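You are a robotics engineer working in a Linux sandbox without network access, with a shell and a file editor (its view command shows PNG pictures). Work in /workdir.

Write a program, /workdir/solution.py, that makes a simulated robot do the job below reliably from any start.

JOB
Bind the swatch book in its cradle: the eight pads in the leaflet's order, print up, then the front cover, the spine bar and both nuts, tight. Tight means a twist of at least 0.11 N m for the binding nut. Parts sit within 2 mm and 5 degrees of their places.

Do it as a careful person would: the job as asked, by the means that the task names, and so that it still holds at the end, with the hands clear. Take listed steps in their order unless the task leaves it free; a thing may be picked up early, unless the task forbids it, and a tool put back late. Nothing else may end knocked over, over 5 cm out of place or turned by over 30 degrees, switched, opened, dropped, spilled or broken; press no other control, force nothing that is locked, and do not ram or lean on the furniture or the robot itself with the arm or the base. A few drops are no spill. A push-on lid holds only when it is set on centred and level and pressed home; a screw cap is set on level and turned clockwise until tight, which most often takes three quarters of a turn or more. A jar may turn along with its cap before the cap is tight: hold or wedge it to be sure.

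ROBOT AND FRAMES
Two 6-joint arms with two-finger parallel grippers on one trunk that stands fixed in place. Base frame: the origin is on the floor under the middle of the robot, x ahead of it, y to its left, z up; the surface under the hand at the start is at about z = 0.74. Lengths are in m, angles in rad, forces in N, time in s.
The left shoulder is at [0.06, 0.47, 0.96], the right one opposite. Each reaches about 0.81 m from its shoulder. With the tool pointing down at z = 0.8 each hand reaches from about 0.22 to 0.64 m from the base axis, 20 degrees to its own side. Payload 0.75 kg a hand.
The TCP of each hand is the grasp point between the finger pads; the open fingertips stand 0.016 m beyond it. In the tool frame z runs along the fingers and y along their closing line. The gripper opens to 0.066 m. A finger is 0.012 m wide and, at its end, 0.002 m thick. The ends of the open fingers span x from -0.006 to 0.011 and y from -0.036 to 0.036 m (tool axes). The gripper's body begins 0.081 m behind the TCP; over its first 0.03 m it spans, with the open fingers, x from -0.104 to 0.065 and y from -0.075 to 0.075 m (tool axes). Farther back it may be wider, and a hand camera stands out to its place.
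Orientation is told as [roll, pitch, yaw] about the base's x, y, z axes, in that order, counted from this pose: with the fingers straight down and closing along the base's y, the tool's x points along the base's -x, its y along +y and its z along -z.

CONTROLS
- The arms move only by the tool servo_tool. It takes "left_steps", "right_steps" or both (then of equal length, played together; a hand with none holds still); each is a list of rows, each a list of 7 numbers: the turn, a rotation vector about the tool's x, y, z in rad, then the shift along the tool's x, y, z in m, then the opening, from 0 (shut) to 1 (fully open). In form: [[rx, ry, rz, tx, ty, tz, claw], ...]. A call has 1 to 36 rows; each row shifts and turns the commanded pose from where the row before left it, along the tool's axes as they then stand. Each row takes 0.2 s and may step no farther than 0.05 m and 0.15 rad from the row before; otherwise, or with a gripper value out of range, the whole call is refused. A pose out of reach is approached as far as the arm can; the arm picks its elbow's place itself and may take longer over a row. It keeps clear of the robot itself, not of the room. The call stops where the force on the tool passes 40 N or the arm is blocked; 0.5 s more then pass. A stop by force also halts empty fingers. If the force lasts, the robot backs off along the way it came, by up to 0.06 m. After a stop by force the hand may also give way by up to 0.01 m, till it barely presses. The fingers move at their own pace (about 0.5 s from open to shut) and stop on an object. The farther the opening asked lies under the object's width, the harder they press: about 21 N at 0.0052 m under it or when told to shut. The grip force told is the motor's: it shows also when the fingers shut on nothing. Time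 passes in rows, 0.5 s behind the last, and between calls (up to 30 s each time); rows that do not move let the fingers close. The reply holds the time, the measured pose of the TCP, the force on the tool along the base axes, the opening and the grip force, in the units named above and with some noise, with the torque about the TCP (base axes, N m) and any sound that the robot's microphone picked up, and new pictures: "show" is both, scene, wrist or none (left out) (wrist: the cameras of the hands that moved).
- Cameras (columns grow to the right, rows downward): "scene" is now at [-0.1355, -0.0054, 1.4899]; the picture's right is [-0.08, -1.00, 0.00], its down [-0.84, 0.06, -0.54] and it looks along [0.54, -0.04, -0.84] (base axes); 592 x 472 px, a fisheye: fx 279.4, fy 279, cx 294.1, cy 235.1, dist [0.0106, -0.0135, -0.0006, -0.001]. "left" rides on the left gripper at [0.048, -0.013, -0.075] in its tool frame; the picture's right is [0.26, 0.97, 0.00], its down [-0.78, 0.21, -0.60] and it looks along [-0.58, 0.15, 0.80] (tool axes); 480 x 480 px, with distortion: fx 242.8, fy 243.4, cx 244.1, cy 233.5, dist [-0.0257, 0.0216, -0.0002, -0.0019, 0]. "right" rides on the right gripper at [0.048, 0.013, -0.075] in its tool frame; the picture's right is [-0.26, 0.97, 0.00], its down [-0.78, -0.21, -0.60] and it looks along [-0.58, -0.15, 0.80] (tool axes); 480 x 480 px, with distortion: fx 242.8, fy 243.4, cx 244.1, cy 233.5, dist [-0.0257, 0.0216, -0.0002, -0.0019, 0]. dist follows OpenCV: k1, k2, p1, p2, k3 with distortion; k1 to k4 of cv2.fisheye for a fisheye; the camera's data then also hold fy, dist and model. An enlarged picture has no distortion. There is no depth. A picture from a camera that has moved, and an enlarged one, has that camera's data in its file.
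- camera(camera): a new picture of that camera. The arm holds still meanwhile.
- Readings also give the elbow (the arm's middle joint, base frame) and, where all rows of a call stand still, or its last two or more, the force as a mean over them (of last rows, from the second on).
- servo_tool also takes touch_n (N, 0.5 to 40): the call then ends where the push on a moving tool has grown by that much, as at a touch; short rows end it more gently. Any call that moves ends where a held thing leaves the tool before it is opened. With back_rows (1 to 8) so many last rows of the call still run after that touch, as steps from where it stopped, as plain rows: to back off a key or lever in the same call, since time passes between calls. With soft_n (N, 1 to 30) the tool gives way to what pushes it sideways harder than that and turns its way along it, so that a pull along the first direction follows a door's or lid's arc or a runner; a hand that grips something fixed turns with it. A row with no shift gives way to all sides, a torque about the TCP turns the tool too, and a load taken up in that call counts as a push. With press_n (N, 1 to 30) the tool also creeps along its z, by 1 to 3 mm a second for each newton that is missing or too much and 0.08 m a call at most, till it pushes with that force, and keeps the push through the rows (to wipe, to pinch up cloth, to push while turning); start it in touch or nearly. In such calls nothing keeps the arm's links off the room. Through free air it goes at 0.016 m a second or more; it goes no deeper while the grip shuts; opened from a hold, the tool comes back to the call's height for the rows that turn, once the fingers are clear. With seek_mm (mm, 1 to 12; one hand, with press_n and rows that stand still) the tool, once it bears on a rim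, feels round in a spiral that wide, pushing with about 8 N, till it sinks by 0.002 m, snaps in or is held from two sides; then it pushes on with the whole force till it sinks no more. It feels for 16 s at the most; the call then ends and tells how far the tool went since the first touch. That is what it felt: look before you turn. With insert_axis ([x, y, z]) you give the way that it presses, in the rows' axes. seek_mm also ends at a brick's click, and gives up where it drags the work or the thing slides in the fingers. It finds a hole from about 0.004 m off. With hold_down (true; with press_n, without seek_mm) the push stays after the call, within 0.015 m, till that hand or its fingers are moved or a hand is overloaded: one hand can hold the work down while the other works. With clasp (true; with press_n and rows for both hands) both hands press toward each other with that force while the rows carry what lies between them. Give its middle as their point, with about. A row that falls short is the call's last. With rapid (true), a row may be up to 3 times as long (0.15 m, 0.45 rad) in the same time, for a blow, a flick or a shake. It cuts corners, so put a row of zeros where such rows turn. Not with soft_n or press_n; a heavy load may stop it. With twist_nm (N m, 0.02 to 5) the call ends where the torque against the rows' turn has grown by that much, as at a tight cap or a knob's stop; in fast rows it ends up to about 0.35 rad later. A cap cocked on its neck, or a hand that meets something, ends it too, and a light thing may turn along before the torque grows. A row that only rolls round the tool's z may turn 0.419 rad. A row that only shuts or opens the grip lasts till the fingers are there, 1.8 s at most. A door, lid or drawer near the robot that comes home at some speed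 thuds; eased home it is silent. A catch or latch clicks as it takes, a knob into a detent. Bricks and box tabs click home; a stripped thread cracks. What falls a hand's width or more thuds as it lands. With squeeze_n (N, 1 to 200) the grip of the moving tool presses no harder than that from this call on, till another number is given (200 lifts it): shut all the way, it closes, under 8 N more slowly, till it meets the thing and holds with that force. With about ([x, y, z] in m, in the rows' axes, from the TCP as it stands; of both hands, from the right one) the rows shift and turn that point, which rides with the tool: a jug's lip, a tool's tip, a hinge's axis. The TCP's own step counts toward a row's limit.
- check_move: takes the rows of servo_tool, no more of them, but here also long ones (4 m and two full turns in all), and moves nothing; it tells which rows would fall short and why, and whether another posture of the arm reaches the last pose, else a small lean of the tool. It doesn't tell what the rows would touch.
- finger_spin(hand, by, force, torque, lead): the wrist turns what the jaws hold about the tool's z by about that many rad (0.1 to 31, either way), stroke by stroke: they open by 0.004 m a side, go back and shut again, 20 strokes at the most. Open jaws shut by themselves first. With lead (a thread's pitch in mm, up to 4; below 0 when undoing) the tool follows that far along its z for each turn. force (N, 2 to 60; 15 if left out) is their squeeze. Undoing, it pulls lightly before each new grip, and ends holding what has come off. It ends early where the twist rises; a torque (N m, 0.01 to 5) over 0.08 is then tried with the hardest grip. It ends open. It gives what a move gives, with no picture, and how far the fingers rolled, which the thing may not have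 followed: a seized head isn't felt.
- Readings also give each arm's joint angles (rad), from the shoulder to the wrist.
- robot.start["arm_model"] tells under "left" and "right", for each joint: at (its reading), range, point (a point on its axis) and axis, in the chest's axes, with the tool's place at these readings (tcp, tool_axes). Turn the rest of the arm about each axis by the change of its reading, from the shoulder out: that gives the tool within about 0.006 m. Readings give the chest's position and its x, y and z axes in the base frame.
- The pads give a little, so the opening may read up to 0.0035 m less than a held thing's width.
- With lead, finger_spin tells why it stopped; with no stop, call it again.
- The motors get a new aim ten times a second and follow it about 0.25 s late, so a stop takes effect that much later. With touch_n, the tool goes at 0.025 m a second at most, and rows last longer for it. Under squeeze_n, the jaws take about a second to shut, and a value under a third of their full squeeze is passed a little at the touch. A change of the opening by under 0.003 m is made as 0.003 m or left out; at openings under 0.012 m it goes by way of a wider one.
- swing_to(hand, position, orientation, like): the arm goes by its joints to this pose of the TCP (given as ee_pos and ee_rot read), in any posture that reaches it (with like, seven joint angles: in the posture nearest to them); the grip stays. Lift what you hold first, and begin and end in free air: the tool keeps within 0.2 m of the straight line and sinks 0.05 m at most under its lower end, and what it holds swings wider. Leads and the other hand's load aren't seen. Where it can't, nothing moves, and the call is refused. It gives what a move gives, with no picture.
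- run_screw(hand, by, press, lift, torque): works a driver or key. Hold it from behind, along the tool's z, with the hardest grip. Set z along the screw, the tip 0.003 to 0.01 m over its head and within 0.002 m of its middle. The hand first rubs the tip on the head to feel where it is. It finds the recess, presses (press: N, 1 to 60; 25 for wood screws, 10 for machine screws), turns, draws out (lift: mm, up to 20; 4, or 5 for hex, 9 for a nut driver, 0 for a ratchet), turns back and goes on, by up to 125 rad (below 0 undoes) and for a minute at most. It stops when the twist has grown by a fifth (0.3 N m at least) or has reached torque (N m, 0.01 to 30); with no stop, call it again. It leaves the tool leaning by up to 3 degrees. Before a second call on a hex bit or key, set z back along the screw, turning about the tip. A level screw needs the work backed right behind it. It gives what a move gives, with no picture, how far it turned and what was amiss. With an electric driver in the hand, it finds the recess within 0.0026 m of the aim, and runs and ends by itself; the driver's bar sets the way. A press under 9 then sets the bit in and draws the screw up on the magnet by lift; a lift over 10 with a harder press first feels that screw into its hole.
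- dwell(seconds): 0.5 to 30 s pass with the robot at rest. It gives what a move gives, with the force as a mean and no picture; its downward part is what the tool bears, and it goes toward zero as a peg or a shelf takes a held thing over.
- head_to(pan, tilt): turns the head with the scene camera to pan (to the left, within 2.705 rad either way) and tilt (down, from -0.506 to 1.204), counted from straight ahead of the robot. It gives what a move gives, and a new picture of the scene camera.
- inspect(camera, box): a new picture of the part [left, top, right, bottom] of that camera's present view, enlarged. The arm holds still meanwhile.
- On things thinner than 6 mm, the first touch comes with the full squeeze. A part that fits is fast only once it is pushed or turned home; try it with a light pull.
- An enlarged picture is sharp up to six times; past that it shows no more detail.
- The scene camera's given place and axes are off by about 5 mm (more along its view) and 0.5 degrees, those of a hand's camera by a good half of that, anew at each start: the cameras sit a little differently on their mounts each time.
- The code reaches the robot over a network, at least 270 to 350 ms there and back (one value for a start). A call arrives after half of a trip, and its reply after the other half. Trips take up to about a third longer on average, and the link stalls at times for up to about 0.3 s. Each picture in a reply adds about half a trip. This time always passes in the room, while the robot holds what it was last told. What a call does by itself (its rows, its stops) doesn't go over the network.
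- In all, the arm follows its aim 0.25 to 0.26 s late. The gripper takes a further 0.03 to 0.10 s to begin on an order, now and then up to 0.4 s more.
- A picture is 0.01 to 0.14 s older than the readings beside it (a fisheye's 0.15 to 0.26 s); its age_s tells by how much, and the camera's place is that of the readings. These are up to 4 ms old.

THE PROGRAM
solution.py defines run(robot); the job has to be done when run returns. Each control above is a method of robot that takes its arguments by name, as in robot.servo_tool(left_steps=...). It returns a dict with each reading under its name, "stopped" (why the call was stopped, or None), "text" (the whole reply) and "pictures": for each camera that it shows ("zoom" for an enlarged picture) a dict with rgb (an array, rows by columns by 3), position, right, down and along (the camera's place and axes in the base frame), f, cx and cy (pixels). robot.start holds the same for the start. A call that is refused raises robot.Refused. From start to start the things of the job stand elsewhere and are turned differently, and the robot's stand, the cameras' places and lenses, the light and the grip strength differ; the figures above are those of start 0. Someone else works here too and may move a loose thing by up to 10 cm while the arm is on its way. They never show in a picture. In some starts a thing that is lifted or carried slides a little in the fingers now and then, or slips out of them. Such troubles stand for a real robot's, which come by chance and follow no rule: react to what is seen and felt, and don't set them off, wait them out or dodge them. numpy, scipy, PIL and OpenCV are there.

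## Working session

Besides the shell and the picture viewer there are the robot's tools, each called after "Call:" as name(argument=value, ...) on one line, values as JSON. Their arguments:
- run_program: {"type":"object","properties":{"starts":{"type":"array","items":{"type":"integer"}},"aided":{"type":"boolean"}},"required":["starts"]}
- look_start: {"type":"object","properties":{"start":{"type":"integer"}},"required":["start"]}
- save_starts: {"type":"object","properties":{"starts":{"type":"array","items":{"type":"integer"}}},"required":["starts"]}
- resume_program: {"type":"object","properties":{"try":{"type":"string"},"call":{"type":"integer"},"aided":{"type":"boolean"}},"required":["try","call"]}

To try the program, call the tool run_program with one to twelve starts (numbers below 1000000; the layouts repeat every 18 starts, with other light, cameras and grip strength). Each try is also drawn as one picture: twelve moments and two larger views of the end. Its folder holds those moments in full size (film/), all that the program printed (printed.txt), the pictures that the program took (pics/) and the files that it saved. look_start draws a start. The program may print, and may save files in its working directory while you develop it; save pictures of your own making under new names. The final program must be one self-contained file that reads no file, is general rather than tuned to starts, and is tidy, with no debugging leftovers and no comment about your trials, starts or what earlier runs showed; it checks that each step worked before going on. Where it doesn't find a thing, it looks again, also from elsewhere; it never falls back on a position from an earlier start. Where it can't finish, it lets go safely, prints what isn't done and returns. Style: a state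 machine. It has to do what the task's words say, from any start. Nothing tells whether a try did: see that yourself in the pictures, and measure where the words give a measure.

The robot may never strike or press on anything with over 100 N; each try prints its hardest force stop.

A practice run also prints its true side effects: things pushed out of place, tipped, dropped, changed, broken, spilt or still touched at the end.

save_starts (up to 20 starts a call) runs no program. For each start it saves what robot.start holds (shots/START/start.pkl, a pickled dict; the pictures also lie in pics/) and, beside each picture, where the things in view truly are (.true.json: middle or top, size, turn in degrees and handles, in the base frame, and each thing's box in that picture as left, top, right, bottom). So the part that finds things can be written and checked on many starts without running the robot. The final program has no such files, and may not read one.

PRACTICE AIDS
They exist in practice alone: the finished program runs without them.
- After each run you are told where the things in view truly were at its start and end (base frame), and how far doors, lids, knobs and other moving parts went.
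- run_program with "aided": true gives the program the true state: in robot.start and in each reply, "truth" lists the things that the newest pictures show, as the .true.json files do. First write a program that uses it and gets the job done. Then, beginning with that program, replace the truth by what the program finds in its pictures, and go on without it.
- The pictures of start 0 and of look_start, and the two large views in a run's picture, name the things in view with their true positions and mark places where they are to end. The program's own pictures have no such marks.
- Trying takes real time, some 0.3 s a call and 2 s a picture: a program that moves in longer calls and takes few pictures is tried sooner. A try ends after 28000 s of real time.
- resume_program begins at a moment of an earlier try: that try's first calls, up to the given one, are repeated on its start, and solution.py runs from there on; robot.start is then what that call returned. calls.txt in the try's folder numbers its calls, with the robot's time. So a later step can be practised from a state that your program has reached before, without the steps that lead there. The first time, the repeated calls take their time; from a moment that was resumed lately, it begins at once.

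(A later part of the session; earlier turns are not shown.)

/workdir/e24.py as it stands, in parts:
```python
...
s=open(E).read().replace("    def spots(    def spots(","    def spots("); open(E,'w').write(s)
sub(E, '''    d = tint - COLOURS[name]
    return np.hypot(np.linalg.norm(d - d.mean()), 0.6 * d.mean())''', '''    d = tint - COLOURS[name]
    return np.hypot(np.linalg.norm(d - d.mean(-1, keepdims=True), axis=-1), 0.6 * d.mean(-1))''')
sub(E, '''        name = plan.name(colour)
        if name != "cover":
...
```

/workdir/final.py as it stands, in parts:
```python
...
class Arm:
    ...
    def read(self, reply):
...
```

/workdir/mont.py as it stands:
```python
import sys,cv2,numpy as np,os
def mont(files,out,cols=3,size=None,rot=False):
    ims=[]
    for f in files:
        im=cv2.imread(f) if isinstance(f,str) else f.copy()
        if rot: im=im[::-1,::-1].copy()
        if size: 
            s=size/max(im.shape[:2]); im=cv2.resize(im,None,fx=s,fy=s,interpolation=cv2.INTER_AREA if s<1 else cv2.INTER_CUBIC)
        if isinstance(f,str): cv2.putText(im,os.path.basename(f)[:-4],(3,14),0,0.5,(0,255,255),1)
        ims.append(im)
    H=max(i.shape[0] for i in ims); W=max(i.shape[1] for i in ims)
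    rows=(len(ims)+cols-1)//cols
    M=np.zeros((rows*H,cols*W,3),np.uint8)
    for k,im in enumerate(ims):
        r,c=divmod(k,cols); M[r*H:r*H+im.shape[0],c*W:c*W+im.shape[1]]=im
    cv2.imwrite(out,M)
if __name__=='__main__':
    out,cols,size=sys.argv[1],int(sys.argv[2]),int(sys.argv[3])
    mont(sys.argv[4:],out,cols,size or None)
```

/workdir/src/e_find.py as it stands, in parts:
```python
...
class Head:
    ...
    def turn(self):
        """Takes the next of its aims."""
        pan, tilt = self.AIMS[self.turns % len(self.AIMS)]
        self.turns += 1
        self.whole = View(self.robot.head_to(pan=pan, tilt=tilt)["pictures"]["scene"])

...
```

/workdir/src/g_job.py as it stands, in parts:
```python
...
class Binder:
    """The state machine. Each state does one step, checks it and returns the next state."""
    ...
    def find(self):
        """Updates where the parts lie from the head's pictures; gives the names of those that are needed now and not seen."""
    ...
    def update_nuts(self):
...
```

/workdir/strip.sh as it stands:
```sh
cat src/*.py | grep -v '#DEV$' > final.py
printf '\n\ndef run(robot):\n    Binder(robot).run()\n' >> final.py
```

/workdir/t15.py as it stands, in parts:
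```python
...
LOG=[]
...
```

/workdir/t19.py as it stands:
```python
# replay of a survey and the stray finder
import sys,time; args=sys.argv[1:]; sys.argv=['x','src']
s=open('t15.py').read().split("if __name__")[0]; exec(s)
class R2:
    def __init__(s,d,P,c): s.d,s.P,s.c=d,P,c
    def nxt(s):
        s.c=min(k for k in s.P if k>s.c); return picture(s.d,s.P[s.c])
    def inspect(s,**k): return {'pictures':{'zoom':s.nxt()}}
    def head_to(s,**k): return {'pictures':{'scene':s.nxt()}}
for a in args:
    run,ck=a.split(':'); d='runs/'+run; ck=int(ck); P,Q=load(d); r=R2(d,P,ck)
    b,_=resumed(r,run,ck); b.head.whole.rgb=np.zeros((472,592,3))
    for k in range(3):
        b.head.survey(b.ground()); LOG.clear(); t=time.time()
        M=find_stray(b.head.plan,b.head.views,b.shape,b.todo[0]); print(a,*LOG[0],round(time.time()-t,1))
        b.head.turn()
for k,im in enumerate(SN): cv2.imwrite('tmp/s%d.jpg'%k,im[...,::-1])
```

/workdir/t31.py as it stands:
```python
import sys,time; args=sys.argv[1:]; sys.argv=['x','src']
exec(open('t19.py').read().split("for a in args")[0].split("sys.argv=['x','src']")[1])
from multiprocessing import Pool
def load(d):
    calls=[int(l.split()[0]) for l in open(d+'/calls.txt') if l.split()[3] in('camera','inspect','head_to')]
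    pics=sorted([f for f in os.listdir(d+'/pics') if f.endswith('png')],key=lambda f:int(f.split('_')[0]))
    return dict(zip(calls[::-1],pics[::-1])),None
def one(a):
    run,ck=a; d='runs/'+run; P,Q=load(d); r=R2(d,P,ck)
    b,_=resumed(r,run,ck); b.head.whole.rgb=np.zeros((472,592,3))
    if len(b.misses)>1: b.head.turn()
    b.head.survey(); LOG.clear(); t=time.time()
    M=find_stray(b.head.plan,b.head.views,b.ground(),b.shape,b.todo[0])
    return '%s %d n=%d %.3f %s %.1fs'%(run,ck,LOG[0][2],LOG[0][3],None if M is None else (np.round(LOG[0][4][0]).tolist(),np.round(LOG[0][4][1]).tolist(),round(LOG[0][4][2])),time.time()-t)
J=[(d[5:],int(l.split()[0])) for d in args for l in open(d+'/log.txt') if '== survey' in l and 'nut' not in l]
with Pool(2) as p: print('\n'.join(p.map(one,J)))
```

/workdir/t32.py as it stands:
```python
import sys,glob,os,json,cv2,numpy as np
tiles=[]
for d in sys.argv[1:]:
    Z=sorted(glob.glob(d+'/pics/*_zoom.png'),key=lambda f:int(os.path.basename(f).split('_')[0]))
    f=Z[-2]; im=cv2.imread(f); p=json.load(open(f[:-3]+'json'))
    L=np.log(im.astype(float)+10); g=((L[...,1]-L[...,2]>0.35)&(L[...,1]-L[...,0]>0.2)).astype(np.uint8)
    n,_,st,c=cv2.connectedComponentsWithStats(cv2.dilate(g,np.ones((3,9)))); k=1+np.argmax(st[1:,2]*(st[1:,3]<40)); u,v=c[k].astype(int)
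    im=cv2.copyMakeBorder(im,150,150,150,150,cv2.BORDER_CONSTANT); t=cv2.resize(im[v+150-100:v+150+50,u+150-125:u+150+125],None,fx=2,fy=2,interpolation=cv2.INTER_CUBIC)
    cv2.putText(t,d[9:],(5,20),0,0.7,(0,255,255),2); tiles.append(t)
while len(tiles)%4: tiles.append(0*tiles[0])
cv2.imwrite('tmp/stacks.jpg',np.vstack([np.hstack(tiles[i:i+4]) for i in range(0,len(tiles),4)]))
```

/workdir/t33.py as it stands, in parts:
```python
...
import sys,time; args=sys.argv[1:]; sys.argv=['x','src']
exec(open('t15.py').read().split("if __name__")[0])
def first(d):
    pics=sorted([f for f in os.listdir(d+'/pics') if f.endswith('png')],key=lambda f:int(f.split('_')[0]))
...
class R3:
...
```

```bash
cd /workdir && cat > t42.py <<'EOF'
import sys,time; A=sys.argv[1:]
exec(open("t33.py").read().split("\nif __name__")[0])
np.set_printoptions(precision=2,suppress=True,linewidth=200)
for d in A:
    r=R3(d); r.start=pickle.load(open('shots/114/start.pkl','rb')); b=Binder(r)
    for k in range(3 if '106' in d else 1):
        b.head.turn(); m=b.find(); print(d,'missing',m,{n:M[:2,3] for n,M in b.parts.items()})
        LOG.clear(); print('  nuts',b.update_nuts(),[(s.tilt,M[:3,3]) for s,M in b.nuts]); [print('    ',l[1],l[3],l[5]) for l in LOG if l[0]=='  nut?']
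EOF
time python t42.py runs/056_start106 runs/044_start85 runs/043_start60; grep -l "stray \(purple\|blue\|green\|yellow\|orange\|red\|pink\|white\)" runs/*/log.txt
```

```text
runs/056_start106 missing [] {'purple': array([ 0.55, -0.13]), 'blue': array([0.44, 0.33]), 'green': array([0.61, 0.35]), 'yellow': array([ 0.38, -0.12]), 'orange': array([0.36, 0.32]), 'red': array([ 0.63, -0.14]), 'pink': array([0.53, 0.34]), 'white': array([ 0.46, -0.13]), 'cover': array([0.39, 0.06]), 'bar': array([0.46, 0.1 ]), 'back': array([0.56, 0.09])}
runs/045_start81/log.txt
runs/046_start88/log.txt
runs/047_start85/log.txtTraceback (most recent call last):
  File "/workdir/t42.py", line 8, in <module>
    LOG.clear(); print('  nuts',b.update_nuts(),[(s.tilt,M[:3,3]) for s,M in b.nuts]); [print('    ',l[1],l[3],l[5]) for l in LOG if l[0]=='  nut?']
                                ~~~~~~~~~~~~~^^
  File "<string>", line 1441, in update_nuts
KeyError: 'purple'

real	0m17.243s
user	0m16.901s
sys	0m0.533s
```

```bash
cd /workdir && sed -i "s|LOG.clear(); print('  nuts',b.update_nuts(),|LOG.clear(); keep_todo=b.todo; b.todo=['first nut']; u=b.update_nuts(); b.todo=keep_todo; print('  nuts',u,|" t42.py && time python t42.py runs/056_start106 runs/044_start85 runs/043_start60 2>&1 | cut -c1-260; grep "stray \(purple\|blue\|green\|yellow\|orange\|red\|pink\|white\)" runs/*/log.txt | cut -c1-200
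```

```text
runs/056_start106 missing [] {'purple': array([ 0.55, -0.13]), 'blue': array([0.44, 0.33]), 'green': array([0.61, 0.35]), 'yellow': array([ 0.38, -0.12]), 'orange': array([0.36, 0.32]), 'red': array([ 0.63, -0.14]), 'pink': array([0.53, 0.34]), 'white': array(
  nuts [] [(np.float64(0.0), array([ 0.44, -0.28,  0.75])), (np.float64(0.0), array([ 0.64, -0.26,  0.75]))]
     1.0 [ 436.49 -281.36  751.71] [0.79 0.82 0.82 0.84 0.94 0.01 0.01 0.02]
     1.0 [ 635.04 -261.31  751.84] [0.79 0.83 0.86 0.86 1.   0.   0.   0.01]
runs/056_start106 missing [] {'purple': array([ 0.54, -0.13]), 'blue': array([0.44, 0.33]), 'green': array([0.61, 0.34]), 'yellow': array([ 0.38, -0.12]), 'orange': array([0.36, 0.32]), 'red': array([ 0.63, -0.14]), 'pink': array([0.52, 0.34]), 'white': array(
  nuts [] [(np.float64(0.0), array([ 0.44, -0.28,  0.75])), (np.float64(0.0), array([ 0.63, -0.26,  0.75]))]
     1.0 [ 435.14 -281.94  751.81] [0.79 0.82 0.82 0.84 1.05 0.01 0.01 0.02]
     1.0 [ 633.41 -261.74  751.7 ] [0.81 0.82 0.85 0.86 0.94 0.   0.   0.01]
runs/056_start106 missing [] {'purple': array([ 0.55, -0.13]), 'blue': array([0.44, 0.33]), 'green': array([0.61, 0.35]), 'yellow': array([ 0.38, -0.12]), 'orange': array([0.36, 0.33]), 'red': array([ 0.63, -0.14]), 'pink': array([0.53, 0.34]), 'white': array(
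  nuts [] [(np.float64(0.0), array([ 0.44, -0.28,  0.75])), (np.float64(0.0), array([ 0.64, -0.26,  0.75]))]
     1.0 [ 438.32 -280.91  751.72] [0.79 0.81 0.82 0.83 0.98 0.01 0.01 0.01]
     1.0 [ 637.16 -260.96  751.84] [0.8  0.83 0.85 0.86 0.91 0.   0.   0.01]
runs/044_start85 missing [] {'purple': array([ 0.49, -0.23]), 'blue': array([0.42, 0.25]), 'green': array([0.59, 0.26]), 'yellow': array([ 0.32, -0.26]), 'orange': array([0.34, 0.24]), 'red': array([ 0.57, -0.22]), 'pink': array([0.51, 0.26]), 'white': array([
  nuts [] [(np.float64(0.0), array([ 0.58, -0.38,  0.75])), (np.float64(0.0), array([ 0.37, -0.39,  0.75]))]
     0.9545454545454546 [ 372.34 -386.83  751.6 ] [0.79 0.81 0.82 0.84 1.14 0.01 0.01 0.01]
     0.9666666666666667 [ 584.3  -376.81  751.73] [0.78 0.82 0.83 0.84 1.07 0.   0.   0.01]
     0.7503225806451612 [333.35  -7.61 751.96] [0.38 0.43 0.45 0.49 0.53 0.   0.33 0.43]
runs/043_start60 missing [] {'purple': array([ 0.55, -0.32]), 'blue': array([0.47, 0.12]), 'green': array([0.61, 0.2 ]), 'yellow': array([ 0.39, -0.3 ]), 'orange': array([0.39, 0.08]), 'red': array([ 0.63, -0.34]), 'pink': array([0.54, 0.16]), 'white': array([
  nuts [] [(np.float64(0.0), array([ 0.49, -0.44,  0.75])), (np.float64(0.0), array([ 0.58, -0.45,  0.75]))]
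     1.0 [ 485.63 -439.68  751.75] [0.79 0.81 0.83 0.85 1.01 0.   0.   0.01]
     1.0 [ 580.89 -447.04  751.71] [0.8  0.83 0.84 0.85 0.95 0.   0.   0.  ]
runs/045_start81/log.txt: 194 stray orange 2 0.9589 (array([367.5 , 182.54, 758.55]), array([-23.55,   0.63,   0.13]), np.float64(-88.1485842267535))
runs/046_start88/log.txt: 185 stray yellow 2 0.9645 (array([341.73, -86.58, 755.31]), array([20.36,  0.22, -0.04]), np.float64(-92.37299815636212))
runs/047_start85/log.txt: 347 stray white 2 0.8514 (array([526.38,  -6.05, 819.14]), array([27.82,  0.34, -0.08]), np.float64(-89.38481201819742))
real	1m3.509s
user	1m2.646s
sys	0m1.127s
```

```bash
cd /workdir && time python t31.py runs/045_start81 runs/046_start88 runs/047_start85 2>&1 | cut -c1-200; sed 's/sys.argv=\[.x.,.src.\]$/&/' t31.py >/dev/null
```

```text
045_start81 190 n=2 0.959 ([368.0, 183.0, 758.0], [-24.0, 1.0, 0.0], -88) 0.5s
045_start81 219 n=2 0.999 ([429.0, 192.0, 763.0], [0.0, 0.0, -0.0], -89) 0.4s
046_start88 181 n=2 0.964 ([342.0, -87.0, 755.0], [20.0, 0.0, -0.0], -92) 0.4s
046_start88 209 n=2 1.000 ([380.0, -117.0, 764.0], [-0.0, 0.0, 0.0], -92) 0.5s
047_start85 343 n=1 0.852 ([526.0, -6.0, 820.0], [28.0, 0.0, -0.0], -89) 0.4s
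047_start85 368 n=3 0.940 ([423.0, 248.0, 765.0], [2.0, 0.0, -0.0], -87) 1.3s
real	0m3.298s
user	0m4.845s
sys	0m0.227s
```

```bash
cd /workdir && sh strip.sh && cp final.py solution.py && cp final.py final_v9.py && rm -rf src_v9 && cp -r src src_v9 && diff final_v8.py solution.py; python -c "import solution; print('ok', solution.run)"; grep -c "DEV\|DBG\|open(" solution.py; wc -l solution.py
```

```text
863c863
<         gap, name = min((colour_gap(self.tint(colour), name), name) for name in PAD_COLOURS + ["cover"])
---
>         gap, name = min((colour_gap(self.tint(colour), name, colour > CLIPPED), name) for name in COLOURS)
868c868
<         gaps, found = colour_gap(self.tint(self.image), name), []
---
>         gaps, found = colour_gap(self.tint(self.image), name, self.image > CLIPPED), []
937,938c937,938
<            "yellow": (0.5, 0.45, -0.6), "orange": (0.45, 0.03, -0.7), "red": (0.4, -0.78, -0.62),
<            "pink": (0.45, 0.12, 0.33), "white": (0.53, 0.56, 0.58), "cover": (-0.65, -0.6, -0.52)}
---
>            "yellow": (0.38, 0.38, -0.71), "orange": (0.52, -0.03, -0.66), "red": (0.4, -0.78, -0.62),
>            "pink": (0.5, 0.11, 0.39), "white": (0.39, 0.49, 0.41), "cover": (-0.65, -0.6, -0.52)}
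939a940
> CLIPPED = 250
942,943c943,944
< def colour_gap(tint, name):
<     """How unlike a named colour a tint is; tints are logarithms of a colour over the table's."""
---
> def colour_gap(tint, name, clipped=False):
>     """How unlike a named colour a tint is; tints are logarithms of a colour over the table's, clipped channels may be brighter."""
944a946
>     d = np.where(clipped, np.maximum(d, 0), d)
ok <function run at 0x7fe1a5dfa5c0>
0
1955 solution.py
```

Call:
run_program(starts=[106,114,115,116,117,118,119,120])

```text
start 106: the program ran to its end; ended at 1094 s after 502 calls; force stops 0; side effects: none; picture: runs/058_start106/film.png
truly, at the start (base frame, m): purple swatch pad middle [0.553, -0.133, 0.76], turned -93.0 degrees; blue swatch pad middle [0.448, 0.33, 0.76], turned -85.0 degrees; green swatch pad middle [0.616, 0.345, 0.76], turned -85.0 degrees; yellow swatch pad middle [0.386, -0.125, 0.76], turned -93.0 degrees; orange swatch pad middle [0.364, 0.322, 0.76], turned -85.0 degrees; red swatch pad middle [0.637, -0.137, 0.76], turned -93.0 degrees; pink swatch pad middle [0.532, 0.337, 0.76], turned -85.0 degrees; white swatch pad middle [0.47, -0.129, 0.76], turned -93.0 degrees; front cover middle [0.397, 0.055, 0.759], turned -57.0 degrees; spine bar middle [0.468, 0.101, 0.759], turned -57.0 degrees; binding nut middle [0.446, -0.282, 0.746], turned -138.0 degrees; binding nut middle [0.644, -0.261, 0.746], turned 53.0 degrees; cover rest middle [0.43, 0.077, 0.749], turned -57.0 degrees; back cover middle [0.568, 0.09, 0.791], turned -90.0 degrees; pad rest middle [0.512, -0.131, 0.749], turned -93.0 degrees; pad rest middle [0.49, 0.334, 0.749], turned -85.0 degrees
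truly, at the end (base frame, m): purple swatch pad middle [0.568, 0.09, 0.767], turned -90.0 degrees; blue swatch pad middle [0.567, 0.09, 0.772], turned -90.0 degrees; front cover middle [0.567, 0.09, 0.806], turned -90.0 degrees; spine bar middle [0.583, 0.09, 0.809], turned -90.0 degrees; binding nut middle [0.396, 0.053, 0.765], turned -118.0 degrees; binding nut middle [0.402, 0.073, 0.766], turned 56.0 degrees; pad rest middle [0.49, 0.334, 0.749], turned -85.0 degrees; pad rest middle [0.512, -0.131, 0.749], turned -93.0 degrees; yellow t-shirt middle [0.558, 0.758, 0.753], its own corners (two of the hem, then the upper outer ends) [[0.352, 0.892, 0.742], [0.491, 0.593, 0.744], [0.585, 0.633, 0.741], [0.696, 0.978, 0.742]], the middle of its top edge [0.686, 0.687, 0.742], 58% lying open; cover rest middle [0.43, 0.076, 0.749], turned -57.0 degrees
In pick: the first nut isn't where it was
In pick: the first nut isn't where it was
In pick: the first nut isn't where it was
In pick: the first nut isn't where it was
In pick: the first nut isn't where it was
In pick: the first nut isn't where it was
Not done: first nut, second nut, first nut again

start 114: the program ran to its end; ended at 2134 s after 996 calls; force stops 0; side effects: none; picture: runs/058_start114/film.png
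truly, at the start (base frame, m): purple swatch pad middle [0.558, -0.328, 0.76], turned -99.0 degrees; blue swatch pad middle [0.47, 0.118, 0.76], turned -62.0 degrees; green swatch pad middle [0.619, 0.196, 0.76], turned -62.0 degrees; yellow swatch pad middle [0.392, -0.301, 0.76], turned -99.0 degrees; orange swatch pad middle [0.396, 0.08, 0.76], turned -62.0 degrees; red swatch pad middle [0.641, -0.341, 0.76], turned -99.0 degrees; pink swatch pad middle [0.545, 0.157, 0.76], turned -62.0 degrees; white swatch pad middle [0.475, -0.315, 0.76], turned -99.0 degrees; front cover middle [0.363, -0.109, 0.759], turned -78.0 degrees; spine bar middle [0.446, -0.091, 0.759], turned -78.0 degrees; binding nut middle [0.491, -0.444, 0.746], turned 60.0 degrees; binding nut middle [0.587, -0.451, 0.746], turned -156.0 degrees; pad rest middle [0.517, -0.321, 0.749], turned -99.0 degrees; cover rest middle [0.402, -0.1, 0.749], turned -78.0 degrees; back cover middle [0.568, -0.11, 0.791], turned -90.0 degrees; pad rest middle [0.508, 0.138, 0.749], turned -62.0 degrees
truly, at the end (base frame, m): purple swatch pad middle [0.568, -0.11, 0.767], turned -90.0 degrees; blue swatch pad middle [0.568, -0.11, 0.772], turned -90.0 degrees; green swatch pad middle [0.568, -0.11, 0.777], turned -90.0 degrees; yellow swatch pad middle [0.567, -0.11, 0.782], turned -91.0 degrees; orange swatch pad middle [0.568, -0.11, 0.787], turned -91.0 degrees; red swatch pad middle [0.568, -0.11, 0.792], turned -91.0 degrees; pink swatch pad middle [0.568, -0.11, 0.797], turned -91.0 degrees; white swatch pad middle [0.567, -0.109, 0.802], turned -91.0 degrees; front cover middle [0.567, -0.109, 0.806], turned -91.0 degrees; spine bar middle [0.583, -0.11, 0.809], turned -91.0 degrees;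 binding nut middle [0.584, -0.06, 0.817], turned -8.0 degrees; binding nut middle [0.583, -0.16, 0.817], turned 158.0 degrees; pad rest middle [0.517, -0.321, 0.749], turned -99.0 degrees; yellow t-shirt middle [0.558, 0.558, 0.753], its own corners (two of the hem, then the upper outer ends) [[0.352, 0.692, 0.742], [0.491, 0.393, 0.744], [0.585, 0.433, 0.741], [0.696, 0.778, 0.742]], the middle of its top edge [0.686, 0.487, 0.742], 58% lying open; pad rest middle [0.508, 0.138, 0.749], turned -62.0 degrees; cover rest middle [0.402, -0.1, 0.749], turned -78.0 degrees
Tight: first nut, 5.7 turns, 0.30 N m
Tight: second nut, 6.7 turns, 0.20 N m
Tight: first nut again, 6.9 turns, 0.34 N m
The book is bound.

start 115: the program ran to its end; ended at 2389 s after 1109 calls; force stops 0; side effects: none; picture: runs/058_start115/film.png
truly, at the start (base frame, m): purple swatch pad middle [0.511, -0.249, 0.76], turned -88.0 degrees; blue swatch pad middle [0.458, 0.165, 0.76], turned -98.0 degrees; green swatch pad middle [0.624, 0.141, 0.76], turned -98.0 degrees; yellow swatch pad middle [0.343, -0.256, 0.76], turned -88.0 degrees; orange swatch pad middle [0.375, 0.178, 0.76], turned -98.0 degrees; red swatch pad middle [0.595, -0.246, 0.76], turned -88.0 degrees; pink swatch pad middle [0.541, 0.153, 0.76], turned -98.0 degrees; white swatch pad middle [0.427, -0.252, 0.76], turned -88.0 degrees; front cover middle [0.37, -0.03, 0.759], turned -97.0 degrees; spine bar middle [0.454, -0.041, 0.759], turned -97.0 degrees; binding nut middle [0.371, -0.366, 0.746], turned 69.0 degrees; binding nut middle [0.61, -0.436, 0.746], turned 108.0 degrees; pad rest middle [0.469, -0.251, 0.749], turned -88.0 degrees; cover rest middle [0.409, -0.035, 0.749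], turned -97.0 degrees; pad rest middle [0.499, 0.159, 0.749], turned -98.0 degrees; back cover middle [0.568, -0.06, 0.791], turned -90.0 degrees
truly, at the end (base frame, m): purple swatch pad middle [0.568, -0.06, 0.767], turned -90.0 degrees; blue swatch pad middle [0.568, -0.06, 0.772], turned -90.0 degrees; green swatch pad middle [0.568, -0.06, 0.777], turned -90.0 degrees; yellow swatch pad middle [0.568, -0.06, 0.782], turned -90.0 degrees; orange swatch pad middle [0.568, -0.06, 0.787], turned -90.0 degrees; red swatch pad middle [0.568, -0.06, 0.792], turned -90.0 degrees; pink swatch pad middle [0.568, -0.06, 0.797], turned -90.0 degrees; white swatch pad middle [0.567, -0.06, 0.802], turned -90.0 degrees; front cover middle [0.568, -0.061, 0.806], turned -90.0 degrees; spine bar middle [0.584, -0.061, 0.809], turned -89.0 degrees; binding nut middle [0.584, -0.111, 0.817], turned 14.0 degrees; binding nut middle [0.584, -0.011, 0.817], turned 30.0 degrees; pad rest middle [0.469, -0.251, 0.749], turned -88.0 degrees; yellow t-shirt middle [0.558, 0.608, 0.753], its own corners (two of the hem, then the upper outer ends) [[0.352, 0.742, 0.742], [0.491, 0.443, 0.744], [0.585, 0.483, 0.741], [0.696, 0.828, 0.742]], the middle of its top edge [0.686, 0.537, 0.742], 58% lying open; pad rest middle [0.499, 0.159, 0.749], turned -98.0 degrees
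Tight: first nut, 6.4 turns, 0.25 N m
Tight: second nut, 6.7 turns, 0.37 N m
Tight: first nut again, 6.8 turns, 0.37 N m
The book is bound.

start 116: the program ran to its end; ended at 2047 s after 914 calls; force stops 0; side effects: none; picture: runs/058_start116/film.png
truly, at the start (base frame, m): purple swatch pad middle [0.509, -0.257, 0.76], turned -99.0 degrees; blue swatch pad middle [0.398, 0.227, 0.76], turned -113.0 degrees; green swatch pad middle [0.552, 0.161, 0.76], turned -113.0 degrees; yellow swatch pad middle [0.343, -0.231, 0.76], turned -99.0 degrees; orange swatch pad middle [0.321, 0.26, 0.76], turned -113.0 degrees; red swatch pad middle [0.592, -0.27, 0.76], turned -99.0 degrees; pink swatch pad middle [0.475, 0.194, 0.76], turned -113.0 degrees; white swatch pad middle [0.426, -0.244, 0.76], turned -99.0 degrees; front cover middle [0.321, -0.045, 0.759], turned -92.0 degrees; spine bar middle [0.406, -0.048, 0.759], turned -92.0 degrees; binding nut middle [0.431, -0.389, 0.746], turned -83.0 degrees; cover rest middle [0.361, -0.046, 0.749], turned -92.0 degrees; back cover middle [0.518, -0.01, 0.791], turned -90.0 degrees; pad rest middle [0.436, 0.211, 0.749], turned -113.0 degrees; pad rest middle [0.467, -0.25, 0.749], turned -99.0 degrees; leaflet middle [0.744, 0.007, 0.873], turned -91.0 degrees
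truly, at the end (base frame, m): front cover middle [0.517, -0.01, 0.806], turned -90.0 degrees; spine bar middle [0.533, -0.01, 0.809], turned -90.0 degrees; binding nut middle [0.534, 0.04, 0.817], turned -155.0 degrees; binding nut middle [0.534, -0.06, 0.817], turned 43.0 degrees; pad rest middle [0.467, -0.25, 0.749], turned -99.0 degrees; pad rest middle [0.436, 0.211, 0.749], turned -113.0 degrees; yellow t-shirt middle [0.508, 0.658, 0.753], its own corners (two of the hem, then the upper outer ends) [[0.302, 0.792, 0.742], [0.441, 0.493, 0.744], [0.535, 0.533, 0.741], [0.646, 0.878, 0.742]], the middle of its top edge [0.636, 0.587, 0.742], 58% lying open
Tight: first nut, 6.5 turns, 0.35 N m
Tight: second nut, 6.7 turns, 0.32 N m
Tight: first nut again, 6.9 turns, 0.33 N m
The book is bound.

start 117: the program ran to its end; ended at 2192 s after 954 calls; force stops 0; side effects: none; picture: runs/058_start117/film.png
truly, at the start (base frame, m): purple swatch pad middle [0.49, -0.215, 0.76], turned -98.0 degrees; blue swatch pad middle [0.416, 0.187, 0.76], turned -89.0 degrees; green swatch pad middle [0.584, 0.191, 0.76], turned -89.0 degrees; yellow swatch pad middle [0.324, -0.19, 0.76], turned -98.0 degrees; orange swatch pad middle [0.332, 0.185, 0.76], turned -89.0 degrees; red swatch pad middle [0.573, -0.227, 0.76], turned -98.0 degrees; pink swatch pad middle [0.5, 0.189, 0.76], turned -89.0 degrees; white swatch pad middle [0.407, -0.203, 0.76], turned -98.0 degrees; front cover middle [0.314, 0.007, 0.759], turned -105.0 degrees; spine bar middle [0.397, -0.015, 0.759], turned -105.0 degrees; binding nut middle [0.387, -0.334, 0.746], turned 117.0 degrees; binding nut middle [0.503, -0.373, 0.746], turned 95.0 degrees; cover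 rest middle [0.353, -0.003, 0.749], turned -105.0 degrees; pad rest middle [0.449, -0.209, 0.749], turned -98.0 degrees; pad rest middle [0.458, 0.188, 0.749], turned -89.0 degrees; back cover middle [0.518, -0.01, 0.791], turned -90.0 degrees
truly, at the end (base frame, m): front cover middle [0.518, -0.009, 0.806], turned -90.0 degrees; spine bar middle [0.534, -0.009, 0.809], turned -90.0 degrees; binding nut middle [0.534, -0.06, 0.817], turned 69.0 degrees; binding nut middle [0.534, 0.04, 0.817], turned 24.0 degrees; yellow t-shirt middle [0.508, 0.658, 0.753], its own corners (two of the hem, then the upper outer ends) [[0.302, 0.792, 0.742], [0.441, 0.493, 0.744], [0.535, 0.533, 0.741], [0.646, 0.878, 0.742]], the middle of its top edge [0.636, 0.587, 0.742], 58% lying open; pad rest middle [0.449, -0.208, 0.749], turned -98.0 degrees; pad rest middle [0.458, 0.188, 0.749], turned -89.0 degrees
Tight: first nut, 6.5 turns, 0.33 N m
Tight: second nut, 6.7 turns, 0.23 N m
Tight: first nut again, 6.9 turns, 0.28 N m
The book is bound.

start 118: the program ran to its end; ended at 1266 s after 485 calls; force stops 1, the hardest at 50 N; side effects: none; picture: runs/058_start118/film.png
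truly, at the start (base frame, m): purple swatch pad middle [0.51, -0.185, 0.76], turned -90.0 degrees; blue swatch pad middle [0.385, 0.282, 0.76], turned -87.0 degrees; green swatch pad middle [0.553, 0.291, 0.76], turned -87.0 degrees; yellow swatch pad middle [0.342, -0.186, 0.76], turned -90.0 degrees; orange swatch pad middle [0.301, 0.278, 0.76], turned -87.0 degrees; red swatch pad middle [0.594, -0.185, 0.76], turned -90.0 degrees; pink swatch pad middle [0.469, 0.286, 0.76], turned -87.0 degrees; white swatch pad middle [0.426, -0.185, 0.76], turned -90.0 degrees; front cover middle [0.348, 0.077, 0.759], turned -76.0 degrees; spine bar middle [0.43, 0.098, 0.759], turned -76.0 degrees; binding nut middle [0.432, -0.29, 0.746], turned 73.0 degrees; binding nut middle [0.432, -0.332, 0.746], turned -109.0 degrees; pad rest middle [0.468, -0.185, 0.749], turned -90.0 degrees; cover rest middle [0.387, 0.087, 0.749], turned -76.0 degrees; back cover middle [0.518, 0.04, 0.791], turned -90.0 degrees; pad rest middle [0.427, 0.284, 0.749], turned -87.0 degrees
truly, at the end (base frame, m): purple swatch pad middle [0.518, 0.04, 0.767], turned -90.0 degrees; blue swatch pad middle [0.518, 0.04, 0.772], turned -90.0 degrees; green swatch pad middle [0.518, 0.04, 0.777], turned -89.0 degrees; yellow swatch pad middle [0.517, 0.039, 0.782], turned -90.0 degrees; orange swatch pad middle [0.517, 0.039, 0.787], turned -90.0 degrees; red swatch pad middle [0.518, 0.04, 0.792], turned -90.0 degrees; pink swatch pad middle [0.517, 0.04, 0.797], turned -90.0 degrees; white swatch pad middle [0.518, 0.04, 0.802], turned -90.0 degrees; front cover middle [0.517, 0.04, 0.806], turned -90.0 degrees; spine bar middle [0.407, 0.079, 0.766], turned -10.0 degrees; binding nut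 middle [0.432, -0.29, 0.746], turned 73.0 degrees; binding nut middle [0.432, -0.332, 0.746], turned -109.0 degrees; pad rest middle [0.427, 0.284, 0.749], turned -87.0 degrees; yellow t-shirt middle [0.508, 0.708, 0.753], its own corners (two of the hem, then the upper outer ends) [[0.302, 0.842, 0.742], [0.441, 0.543, 0.744], [0.535, 0.583, 0.741], [0.646, 0.928, 0.742]], the middle of its top edge [0.636, 0.637, 0.742], 58% lying open; pad rest middle [0.468, -0.185, 0.749], turned -90.0 degrees; cover rest middle [0.387, 0.087, 0.749], turned -76.0 degrees
In check_plate: the purple doesn't lie on the book
In thread: the left arm met something
In choose_plate: the bar is out of reach
In choose_plate: the bar is out of reach
In pick: the left arm met something
In survey: not found: bar
In survey: not found: bar
In survey: not found: bar
In pick: the bar isn't where it was
Not done: bar, first nut, second nut, first nut again

start 119: the program ran to its end; ended at 2868 s after 1282 calls; force stops 0; side effects: none; picture: runs/058_start119/film.png
truly, at the start (base frame, m): purple swatch pad middle [0.594, -0.266, 0.76], turned -82.0 degrees; blue swatch pad middle [0.492, 0.187, 0.76], turned -114.0 degrees; green swatch pad middle [0.645, 0.118, 0.76], turned -114.0 degrees; yellow swatch pad middle [0.427, -0.288, 0.76], turned -82.0 degrees; orange swatch pad middle [0.415, 0.221, 0.76], turned -114.0 degrees; red swatch pad middle [0.677, -0.255, 0.76], turned -82.0 degrees; pink swatch pad middle [0.569, 0.153, 0.76], turned -114.0 degrees; white swatch pad middle [0.51, -0.277, 0.76], turned -82.0 degrees; front cover middle [0.437, -0.061, 0.759], turned -111.0 degrees; spine bar middle [0.517, -0.091, 0.759], turned -111.0 degrees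; binding nut middle [0.565, -0.443, 0.746], turned 104.0 degrees; binding nut middle [0.673, -0.383, 0.746], turned -9.0 degrees; cover rest middle [0.475, -0.075, 0.749], turned -111.0 degrees; pad rest middle [0.552, -0.272, 0.749], turned -82.0 degrees; pad rest middle [0.53, 0.17, 0.749], turned -114.0 degrees; back cover middle [0.618, -0.06, 0.791], turned -90.0 degrees
truly, at the end (base frame, m): orange swatch pad middle [0.618, -0.06, 0.787], turned -90.0 degrees; front cover middle [0.618, -0.06, 0.806], turned -90.0 degrees; spine bar middle [0.634, -0.06, 0.809], turned -90.0 degrees; binding nut middle [0.634, -0.01, 0.817], turned 32.0 degrees; binding nut middle [0.634, -0.11, 0.817], turned -61.0 degrees; pad rest middle [0.551, -0.269, 0.749], turned -82.0 degrees; yellow t-shirt middle [0.608, 0.608, 0.753], its own corners (two of the hem, then the upper outer ends) [[0.402, 0.742, 0.742], [0.541, 0.443, 0.744], [0.635, 0.483, 0.741], [0.746, 0.828, 0.742]], the middle of its top edge [0.736, 0.537, 0.742], 58% lying open; pad rest middle [0.527, 0.16, 0.749], turned -115.0 degrees
In thread: the right arm met something
In pick: the right arm met something
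Tight: first nut, 7.1 turns, 0.25 N m
Tight: second nut, 5.7 turns, 0.29 N m
Tight: first nut again, 5.8 turns, 0.21 N m
The book is bound.

start 120: the program ran to its end; ended at 2317 s after 1000 calls; force stops 0; side effects: none; picture: runs/058_start120/film.png
truly, at the start (base frame, m): purple swatch pad middle [0.462, -0.196, 0.76], turned -90.0 degrees; blue swatch pad middle [0.39, 0.221, 0.76], turned -89.0 degrees; green swatch pad middle [0.558, 0.226, 0.76], turned -89.0 degrees; yellow swatch pad middle [0.294, -0.195, 0.76], turned -90.0 degrees; orange swatch pad middle [0.306, 0.219, 0.76], turned -89.0 degrees; red swatch pad middle [0.546, -0.196, 0.76], turned -90.0 degrees; pink swatch pad middle [0.474, 0.224, 0.76], turned -89.0 degrees; white swatch pad middle [0.378, -0.196, 0.76], turned -90.0 degrees; front cover middle [0.319, 0.029, 0.759], turned -90.0 degrees; spine bar middle [0.404, 0.028, 0.759], turned -90.0 degrees; binding nut middle [0.351, -0.332, 0.746], turned 119.0 degrees; binding nut middle [0.413, -0.317, 0.746], turned -145.0 degrees; cover rest middle [0.359, 0.029, 0.749], turned -90.0 degrees; pad rest middle [0.42, -0.196, 0.749], turned -90.0 degrees; pad rest middle [0.432, 0.222, 0.749], turned -89.0 degrees; back cover middle [0.518, 0.04, 0.791], turned -90.0 degrees
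truly, at the end (base frame, m): front cover middle [0.518, 0.04, 0.806], turned -90.0 degrees; spine bar middle [0.534, 0.04, 0.809], turned -90.0 degrees; binding nut middle [0.534, -0.011, 0.817], turned 69.0 degrees; binding nut middle [0.534, 0.089, 0.817], turned 147.0 degrees; pad rest middle [0.432, 0.222, 0.749], turned -89.0 degrees; pad rest middle [0.42, -0.196, 0.749], turned -90.0 degrees; yellow t-shirt middle [0.508, 0.708, 0.753], its own corners (two of the hem, then the upper outer ends) [[0.302, 0.842, 0.742], [0.441, 0.543, 0.744], [0.535, 0.583, 0.741], [0.646, 0.928, 0.742]], the middle of its top edge [0.636, 0.637, 0.742], 58% lying open
In thread: the left arm met something
In pick: the right arm met something
Tight: first nut, 6.7 turns, 0.25 N m
Tight: second nut, 5.7 turns, 0.27 N m
Tight: first nut again, 5.9 turns, 0.31 N m
The book is bound.
```

```bash
cd /workdir && ls runs | tail -12 && cat runs/058_start106/printed.txt runs/058_start118/printed.txt && tail -30 runs/058_start106/calls.txt && ls runs/058_start106 && ls runs/058_start106/pics | tail -40
```

```text
056_start110
056_start111
056_start112
056_start113
058_start106
058_start114
058_start115
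058_start116
058_start117
058_start118
058_start119
058_start120
In pick: the first nut isn't where it was
In pick: the first nut isn't where it was
In pick: the first nut isn't where it was
In pick: the first nut isn't where it was
In pick: the first nut isn't where it was
In pick: the first nut isn't where it was
Not done: first nut, second nut, first nut again
In check_plate: the purple doesn't lie on the book
In thread: the left arm met something
In choose_plate: the bar is out of reach
In choose_plate: the bar is out of reach
In pick: the left arm met something
In survey: not found: bar
In survey: not found: bar
In survey: not found: bar
In pick: the bar isn't where it was
Not done: bar, first nut, second nut, first nut again
473 1028.2 s servo_tool
474 1029.8 s servo_tool
475 1034.9 s servo_tool
476 1036.5 s head_to
477 1037.0 s inspect
478 1037.5 s inspect
479 1038.0 s inspect
480 1044.8 s servo_tool
481 1045.2 s camera
482 1047.1 s servo_tool
483 1048.7 s servo_tool
484 1054.0 s servo_tool
485 1055.4 s head_to
486 1055.9 s inspect
487 1056.4 s inspect
488 1056.9 s inspect
489 1064.9 s servo_tool
490 1065.2 s camera
491 1067.3 s servo_tool
492 1068.9 s servo_tool
493 1074.4 s servo_tool
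494 1075.8 s head_to
495 1076.3 s inspect
496 1076.8 s inspect
497 1077.3 s inspect
498 1084.9 s servo_tool
499 1085.2 s camera
500 1087.4 s servo_tool
501 1089.0 s servo_tool
502 1094.0 s servo_tool
calls.txt
film
film.png
pics
printed.txt
solution.py
519_scene.json
519_scene.png
520_zoom.json
520_zoom.png
521_zoom.json
521_zoom.png
522_zoom.json
522_zoom.png
524_left.json
524_left.png
528_scene.json
528_scene.png
529_zoom.json
529_zoom.png
530_zoom.json
530_zoom.png
531_zoom.json
531_zoom.png
533_left.json
533_left.png
537_scene.json
537_scene.png
538_zoom.json
538_zoom.png
539_zoom.json
539_zoom.png
540_zoom.json
540_zoom.png
542_left.json
542_left.png
546_scene.json
546_scene.png
547_zoom.json
547_zoom.png
548_zoom.json
548_zoom.png
549_zoom.json
549_zoom.png
551_left.json
551_left.png
```

View /workdir/runs/058_start106/film.png

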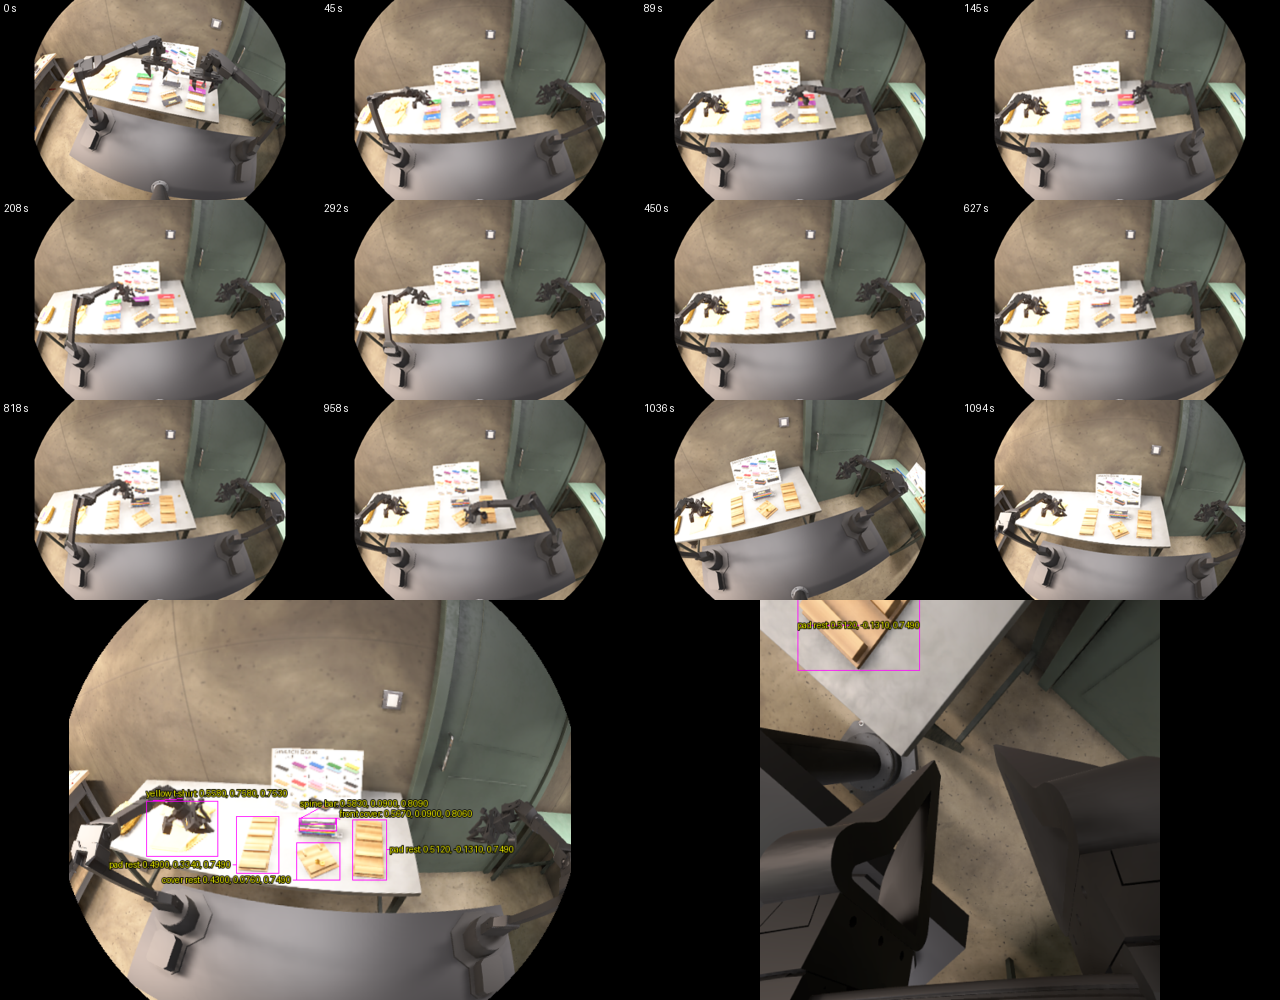

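View /workdir/runs/058_start118/film.png

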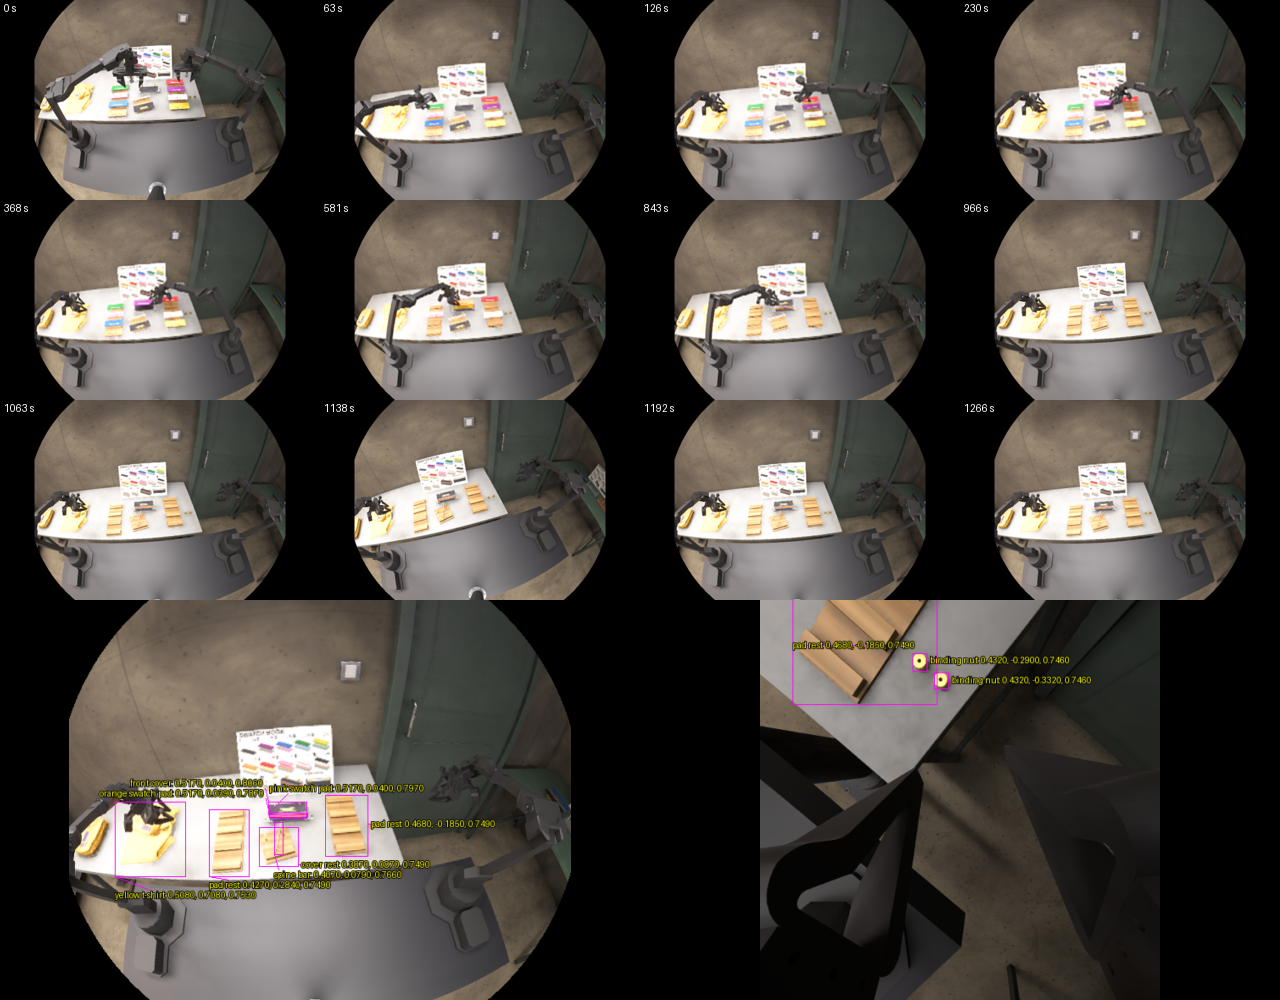

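```bash
cd /workdir && python t32.py runs/058_start114 runs/058_start115 runs/058_start116 runs/058_start117 runs/058_start119 runs/058_start120 2>&1 | tail -3; ls runs/058_start106/pics/*.png | tail -42 | xargs -n1 basename | tr '\n' ' '; echo; python mont.py tmp/f106.jpg 4 400 $(ls runs/058_start106/pics/*_left.png | tail -7) $(ls runs/058_start106/pics/*_right.png | tail -4) runs/058_start106/pics/548_zoom.png; ls runs/058_start118/pics/*.png | tail -110 | xargs -n1 basename | tr '\n' ' '; echo; sed -n 370,485p runs/058_start118/calls.txt | tr '\n' ';'
```

```text
437_left.png 444_left.png 446_zoom.png 447_zoom.png 448_zoom.png 450_right.png 454_right.png 461_right.png 471_zoom.png 472_zoom.png 473_zoom.png 476_right.png 478_right.png 483_right.png 502_zoom.png 503_zoom.png 504_zoom.png 506_left.png 510_zoom.png 511_zoom.png 512_zoom.png 514_left.png 519_scene.png 520_zoom.png 521_zoom.png 522_zoom.png 524_left.png 528_scene.png 529_zoom.png 530_zoom.png 531_zoom.png 533_left.png 537_scene.png 538_zoom.png 539_zoom.png 540_zoom.png 542_left.png 546_scene.png 547_zoom.png 548_zoom.png 549_zoom.png 551_left.png 
270_left.png 274_left.png 284_left.png 286_left.png 288_left.png 293_left.png 295_left.png 305_left.png 314_left.png 317_right.png 319_right.png 322_right.png 329_right.png 331_right.png 341_right.png 350_right.png 353_left.png 355_left.png 357_left.png 364_left.png 366_left.png 371_left.png 378_left.png 382_right.png 384_right.png 386_right.png 392_right.png 394_right.png 398_right.png 406_right.png 409_left.png 411_left.png 413_left.png 418_left.png 420_left.png 429_left.png 435_left.png 437_left.png 440_left.png 446_left.png 453_zoom.png 454_zoom.png 455_zoom.png 456_scene.png 457_zoom.png 458_zoom.png 459_zoom.png 460_scene.png 461_zoom.png 462_zoom.png 463_zoom.png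 464_zoom.png 465_zoom.png 466_zoom.png 467_scene.png 468_zoom.png 469_zoom.png 470_zoom.png 471_scene.png 472_zoom.png 473_zoom.png 474_zoom.png 475_scene.png 476_zoom.png 477_zoom.png 478_zoom.png 488_scene.png 489_zoom.png 490_zoom.png 491_zoom.png 492_scene.png 493_zoom.png 494_zoom.png 495_zoom.png 496_scene.png 497_zoom.png 498_zoom.png 499_zoom.png 500_scene.png 501_scene.png 502_zoom.png 503_zoom.png 504_zoom.png 505_scene.png 506_zoom.png 507_zoom.png 508_zoom.png 509_scene.png 510_zoom.png 511_zoom.png 512_zoom.png 513_scene.png 514_scene.png 515_zoom.png 516_zoom.png 517_zoom.png 518_scene.png 519_zoom.png 520_zoom.png 521_zoom.png 522_scene.png 523_zoom.png 524_zoom.png 525_zoom.png 526_scene.png 527_scene.png 528_zoom.png 529_zoom.png 530_zoom.png 532_right.png 
370 829.0 s servo_tool;371 829.4 s camera;372 834.4 s servo_tool;373 834.8 s camera;374 838.8 s servo_tool;375 842.7 s servo_tool;376 846.6 s servo_tool;377 850.5 s servo_tool;378 851.6 s servo_tool;379 852.6 s servo_tool;380 853.7 s servo_tool;381 854.1 s camera;382 855.4 s servo_tool;383 856.6 s servo_tool;384 858.5 s servo_tool;385 860.5 s servo_tool;386 862.2 s servo_tool;387 862.5 s camera;388 867.8 s servo_tool;389 868.2 s camera;390 872.3 s servo_tool;391 876.2 s servo_tool;392 876.6 s camera;393 877.8 s servo_tool;394 878.9 s servo_tool;395 879.9 s servo_tool;396 883.0 s servo_tool;397 885.1 s servo_tool;398 885.5 s camera;399 888.4 s servo_tool;400 889.9 s servo_tool;401 891.7 s servo_tool;402 893.4 s servo_tool;403 896.8 s servo_tool;404 897.2 s inspect;405 897.7 s inspect;406 898.3 s inspect;407 914.0 s head_to;408 914.5 s inspect;409 915.1 s inspect;410 915.6 s inspect;411 931.6 s head_to;412 932.2 s inspect;413 932.8 s inspect;414 933.3 s inspect;415 948.9 s inspect;416 949.4 s inspect;417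 949.9 s inspect;418 965.9 s head_to;419 966.5 s inspect;420 967.1 s inspect;421 967.8 s inspect;422 983.6 s head_to;423 984.2 s inspect;424 984.7 s inspect;425 985.2 s inspect;426 1001.2 s head_to;427 1001.7 s inspect;428 1002.2 s inspect;429 1002.8 s inspect;430 1027.3 s servo_tool;431 1035.4 s servo_tool;432 1039.0 s servo_tool;433 1040.9 s servo_tool;434 1042.6 s servo_tool;435 1050.7 s servo_tool;436 1058.8 s servo_tool;437 1061.8 s servo_tool;438 1063.3 s head_to;439 1063.8 s inspect;440 1064.3 s inspect;441 1064.9 s inspect;442 1081.3 s head_to;443 1081.9 s inspect;444 1082.4 s inspect;445 1082.9 s inspect;446 1099.7 s head_to;447 1100.2 s inspect;448 1100.7 s inspect;449 1101.2 s inspect;450 1117.5 s head_to;451 1119.2 s head_to;452 1119.7 s inspect;453 1120.2 s inspect;454 1120.8 s inspect;455 1137.5 s head_to;456 1138.0 s inspect;457 1138.6 s inspect;458 1139.1 s inspect;459 1155.3 s head_to;460 1155.8 s inspect;461 1156.4 s inspect;462 1157.0 s inspect;463 1173.5 s head_to;464 1175.4 s head_to;465 1175.9 s inspect;466 1176.5 s inspect;467 1177.0 s inspect;468 1192.2 s head_to;469 1192.7 s inspect;470 1193.3 s inspect;471 1193.8 s inspect;472 1209.1 s head_to;473 1209.6 s inspect;474 1210.2 s inspect;475 1210.7 s inspect;476 1227.8 s head_to;477 1229.5 s head_to;478 1230.1 s inspect;479 1230.6 s inspect;480 1231.1 s inspect;481 1255.2 s servo_tool;482 1255.5 s camera;483 1257.7 s servo_tool;484 1259.3 s servo_tool;485 1265.4 s servo_tool;
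```

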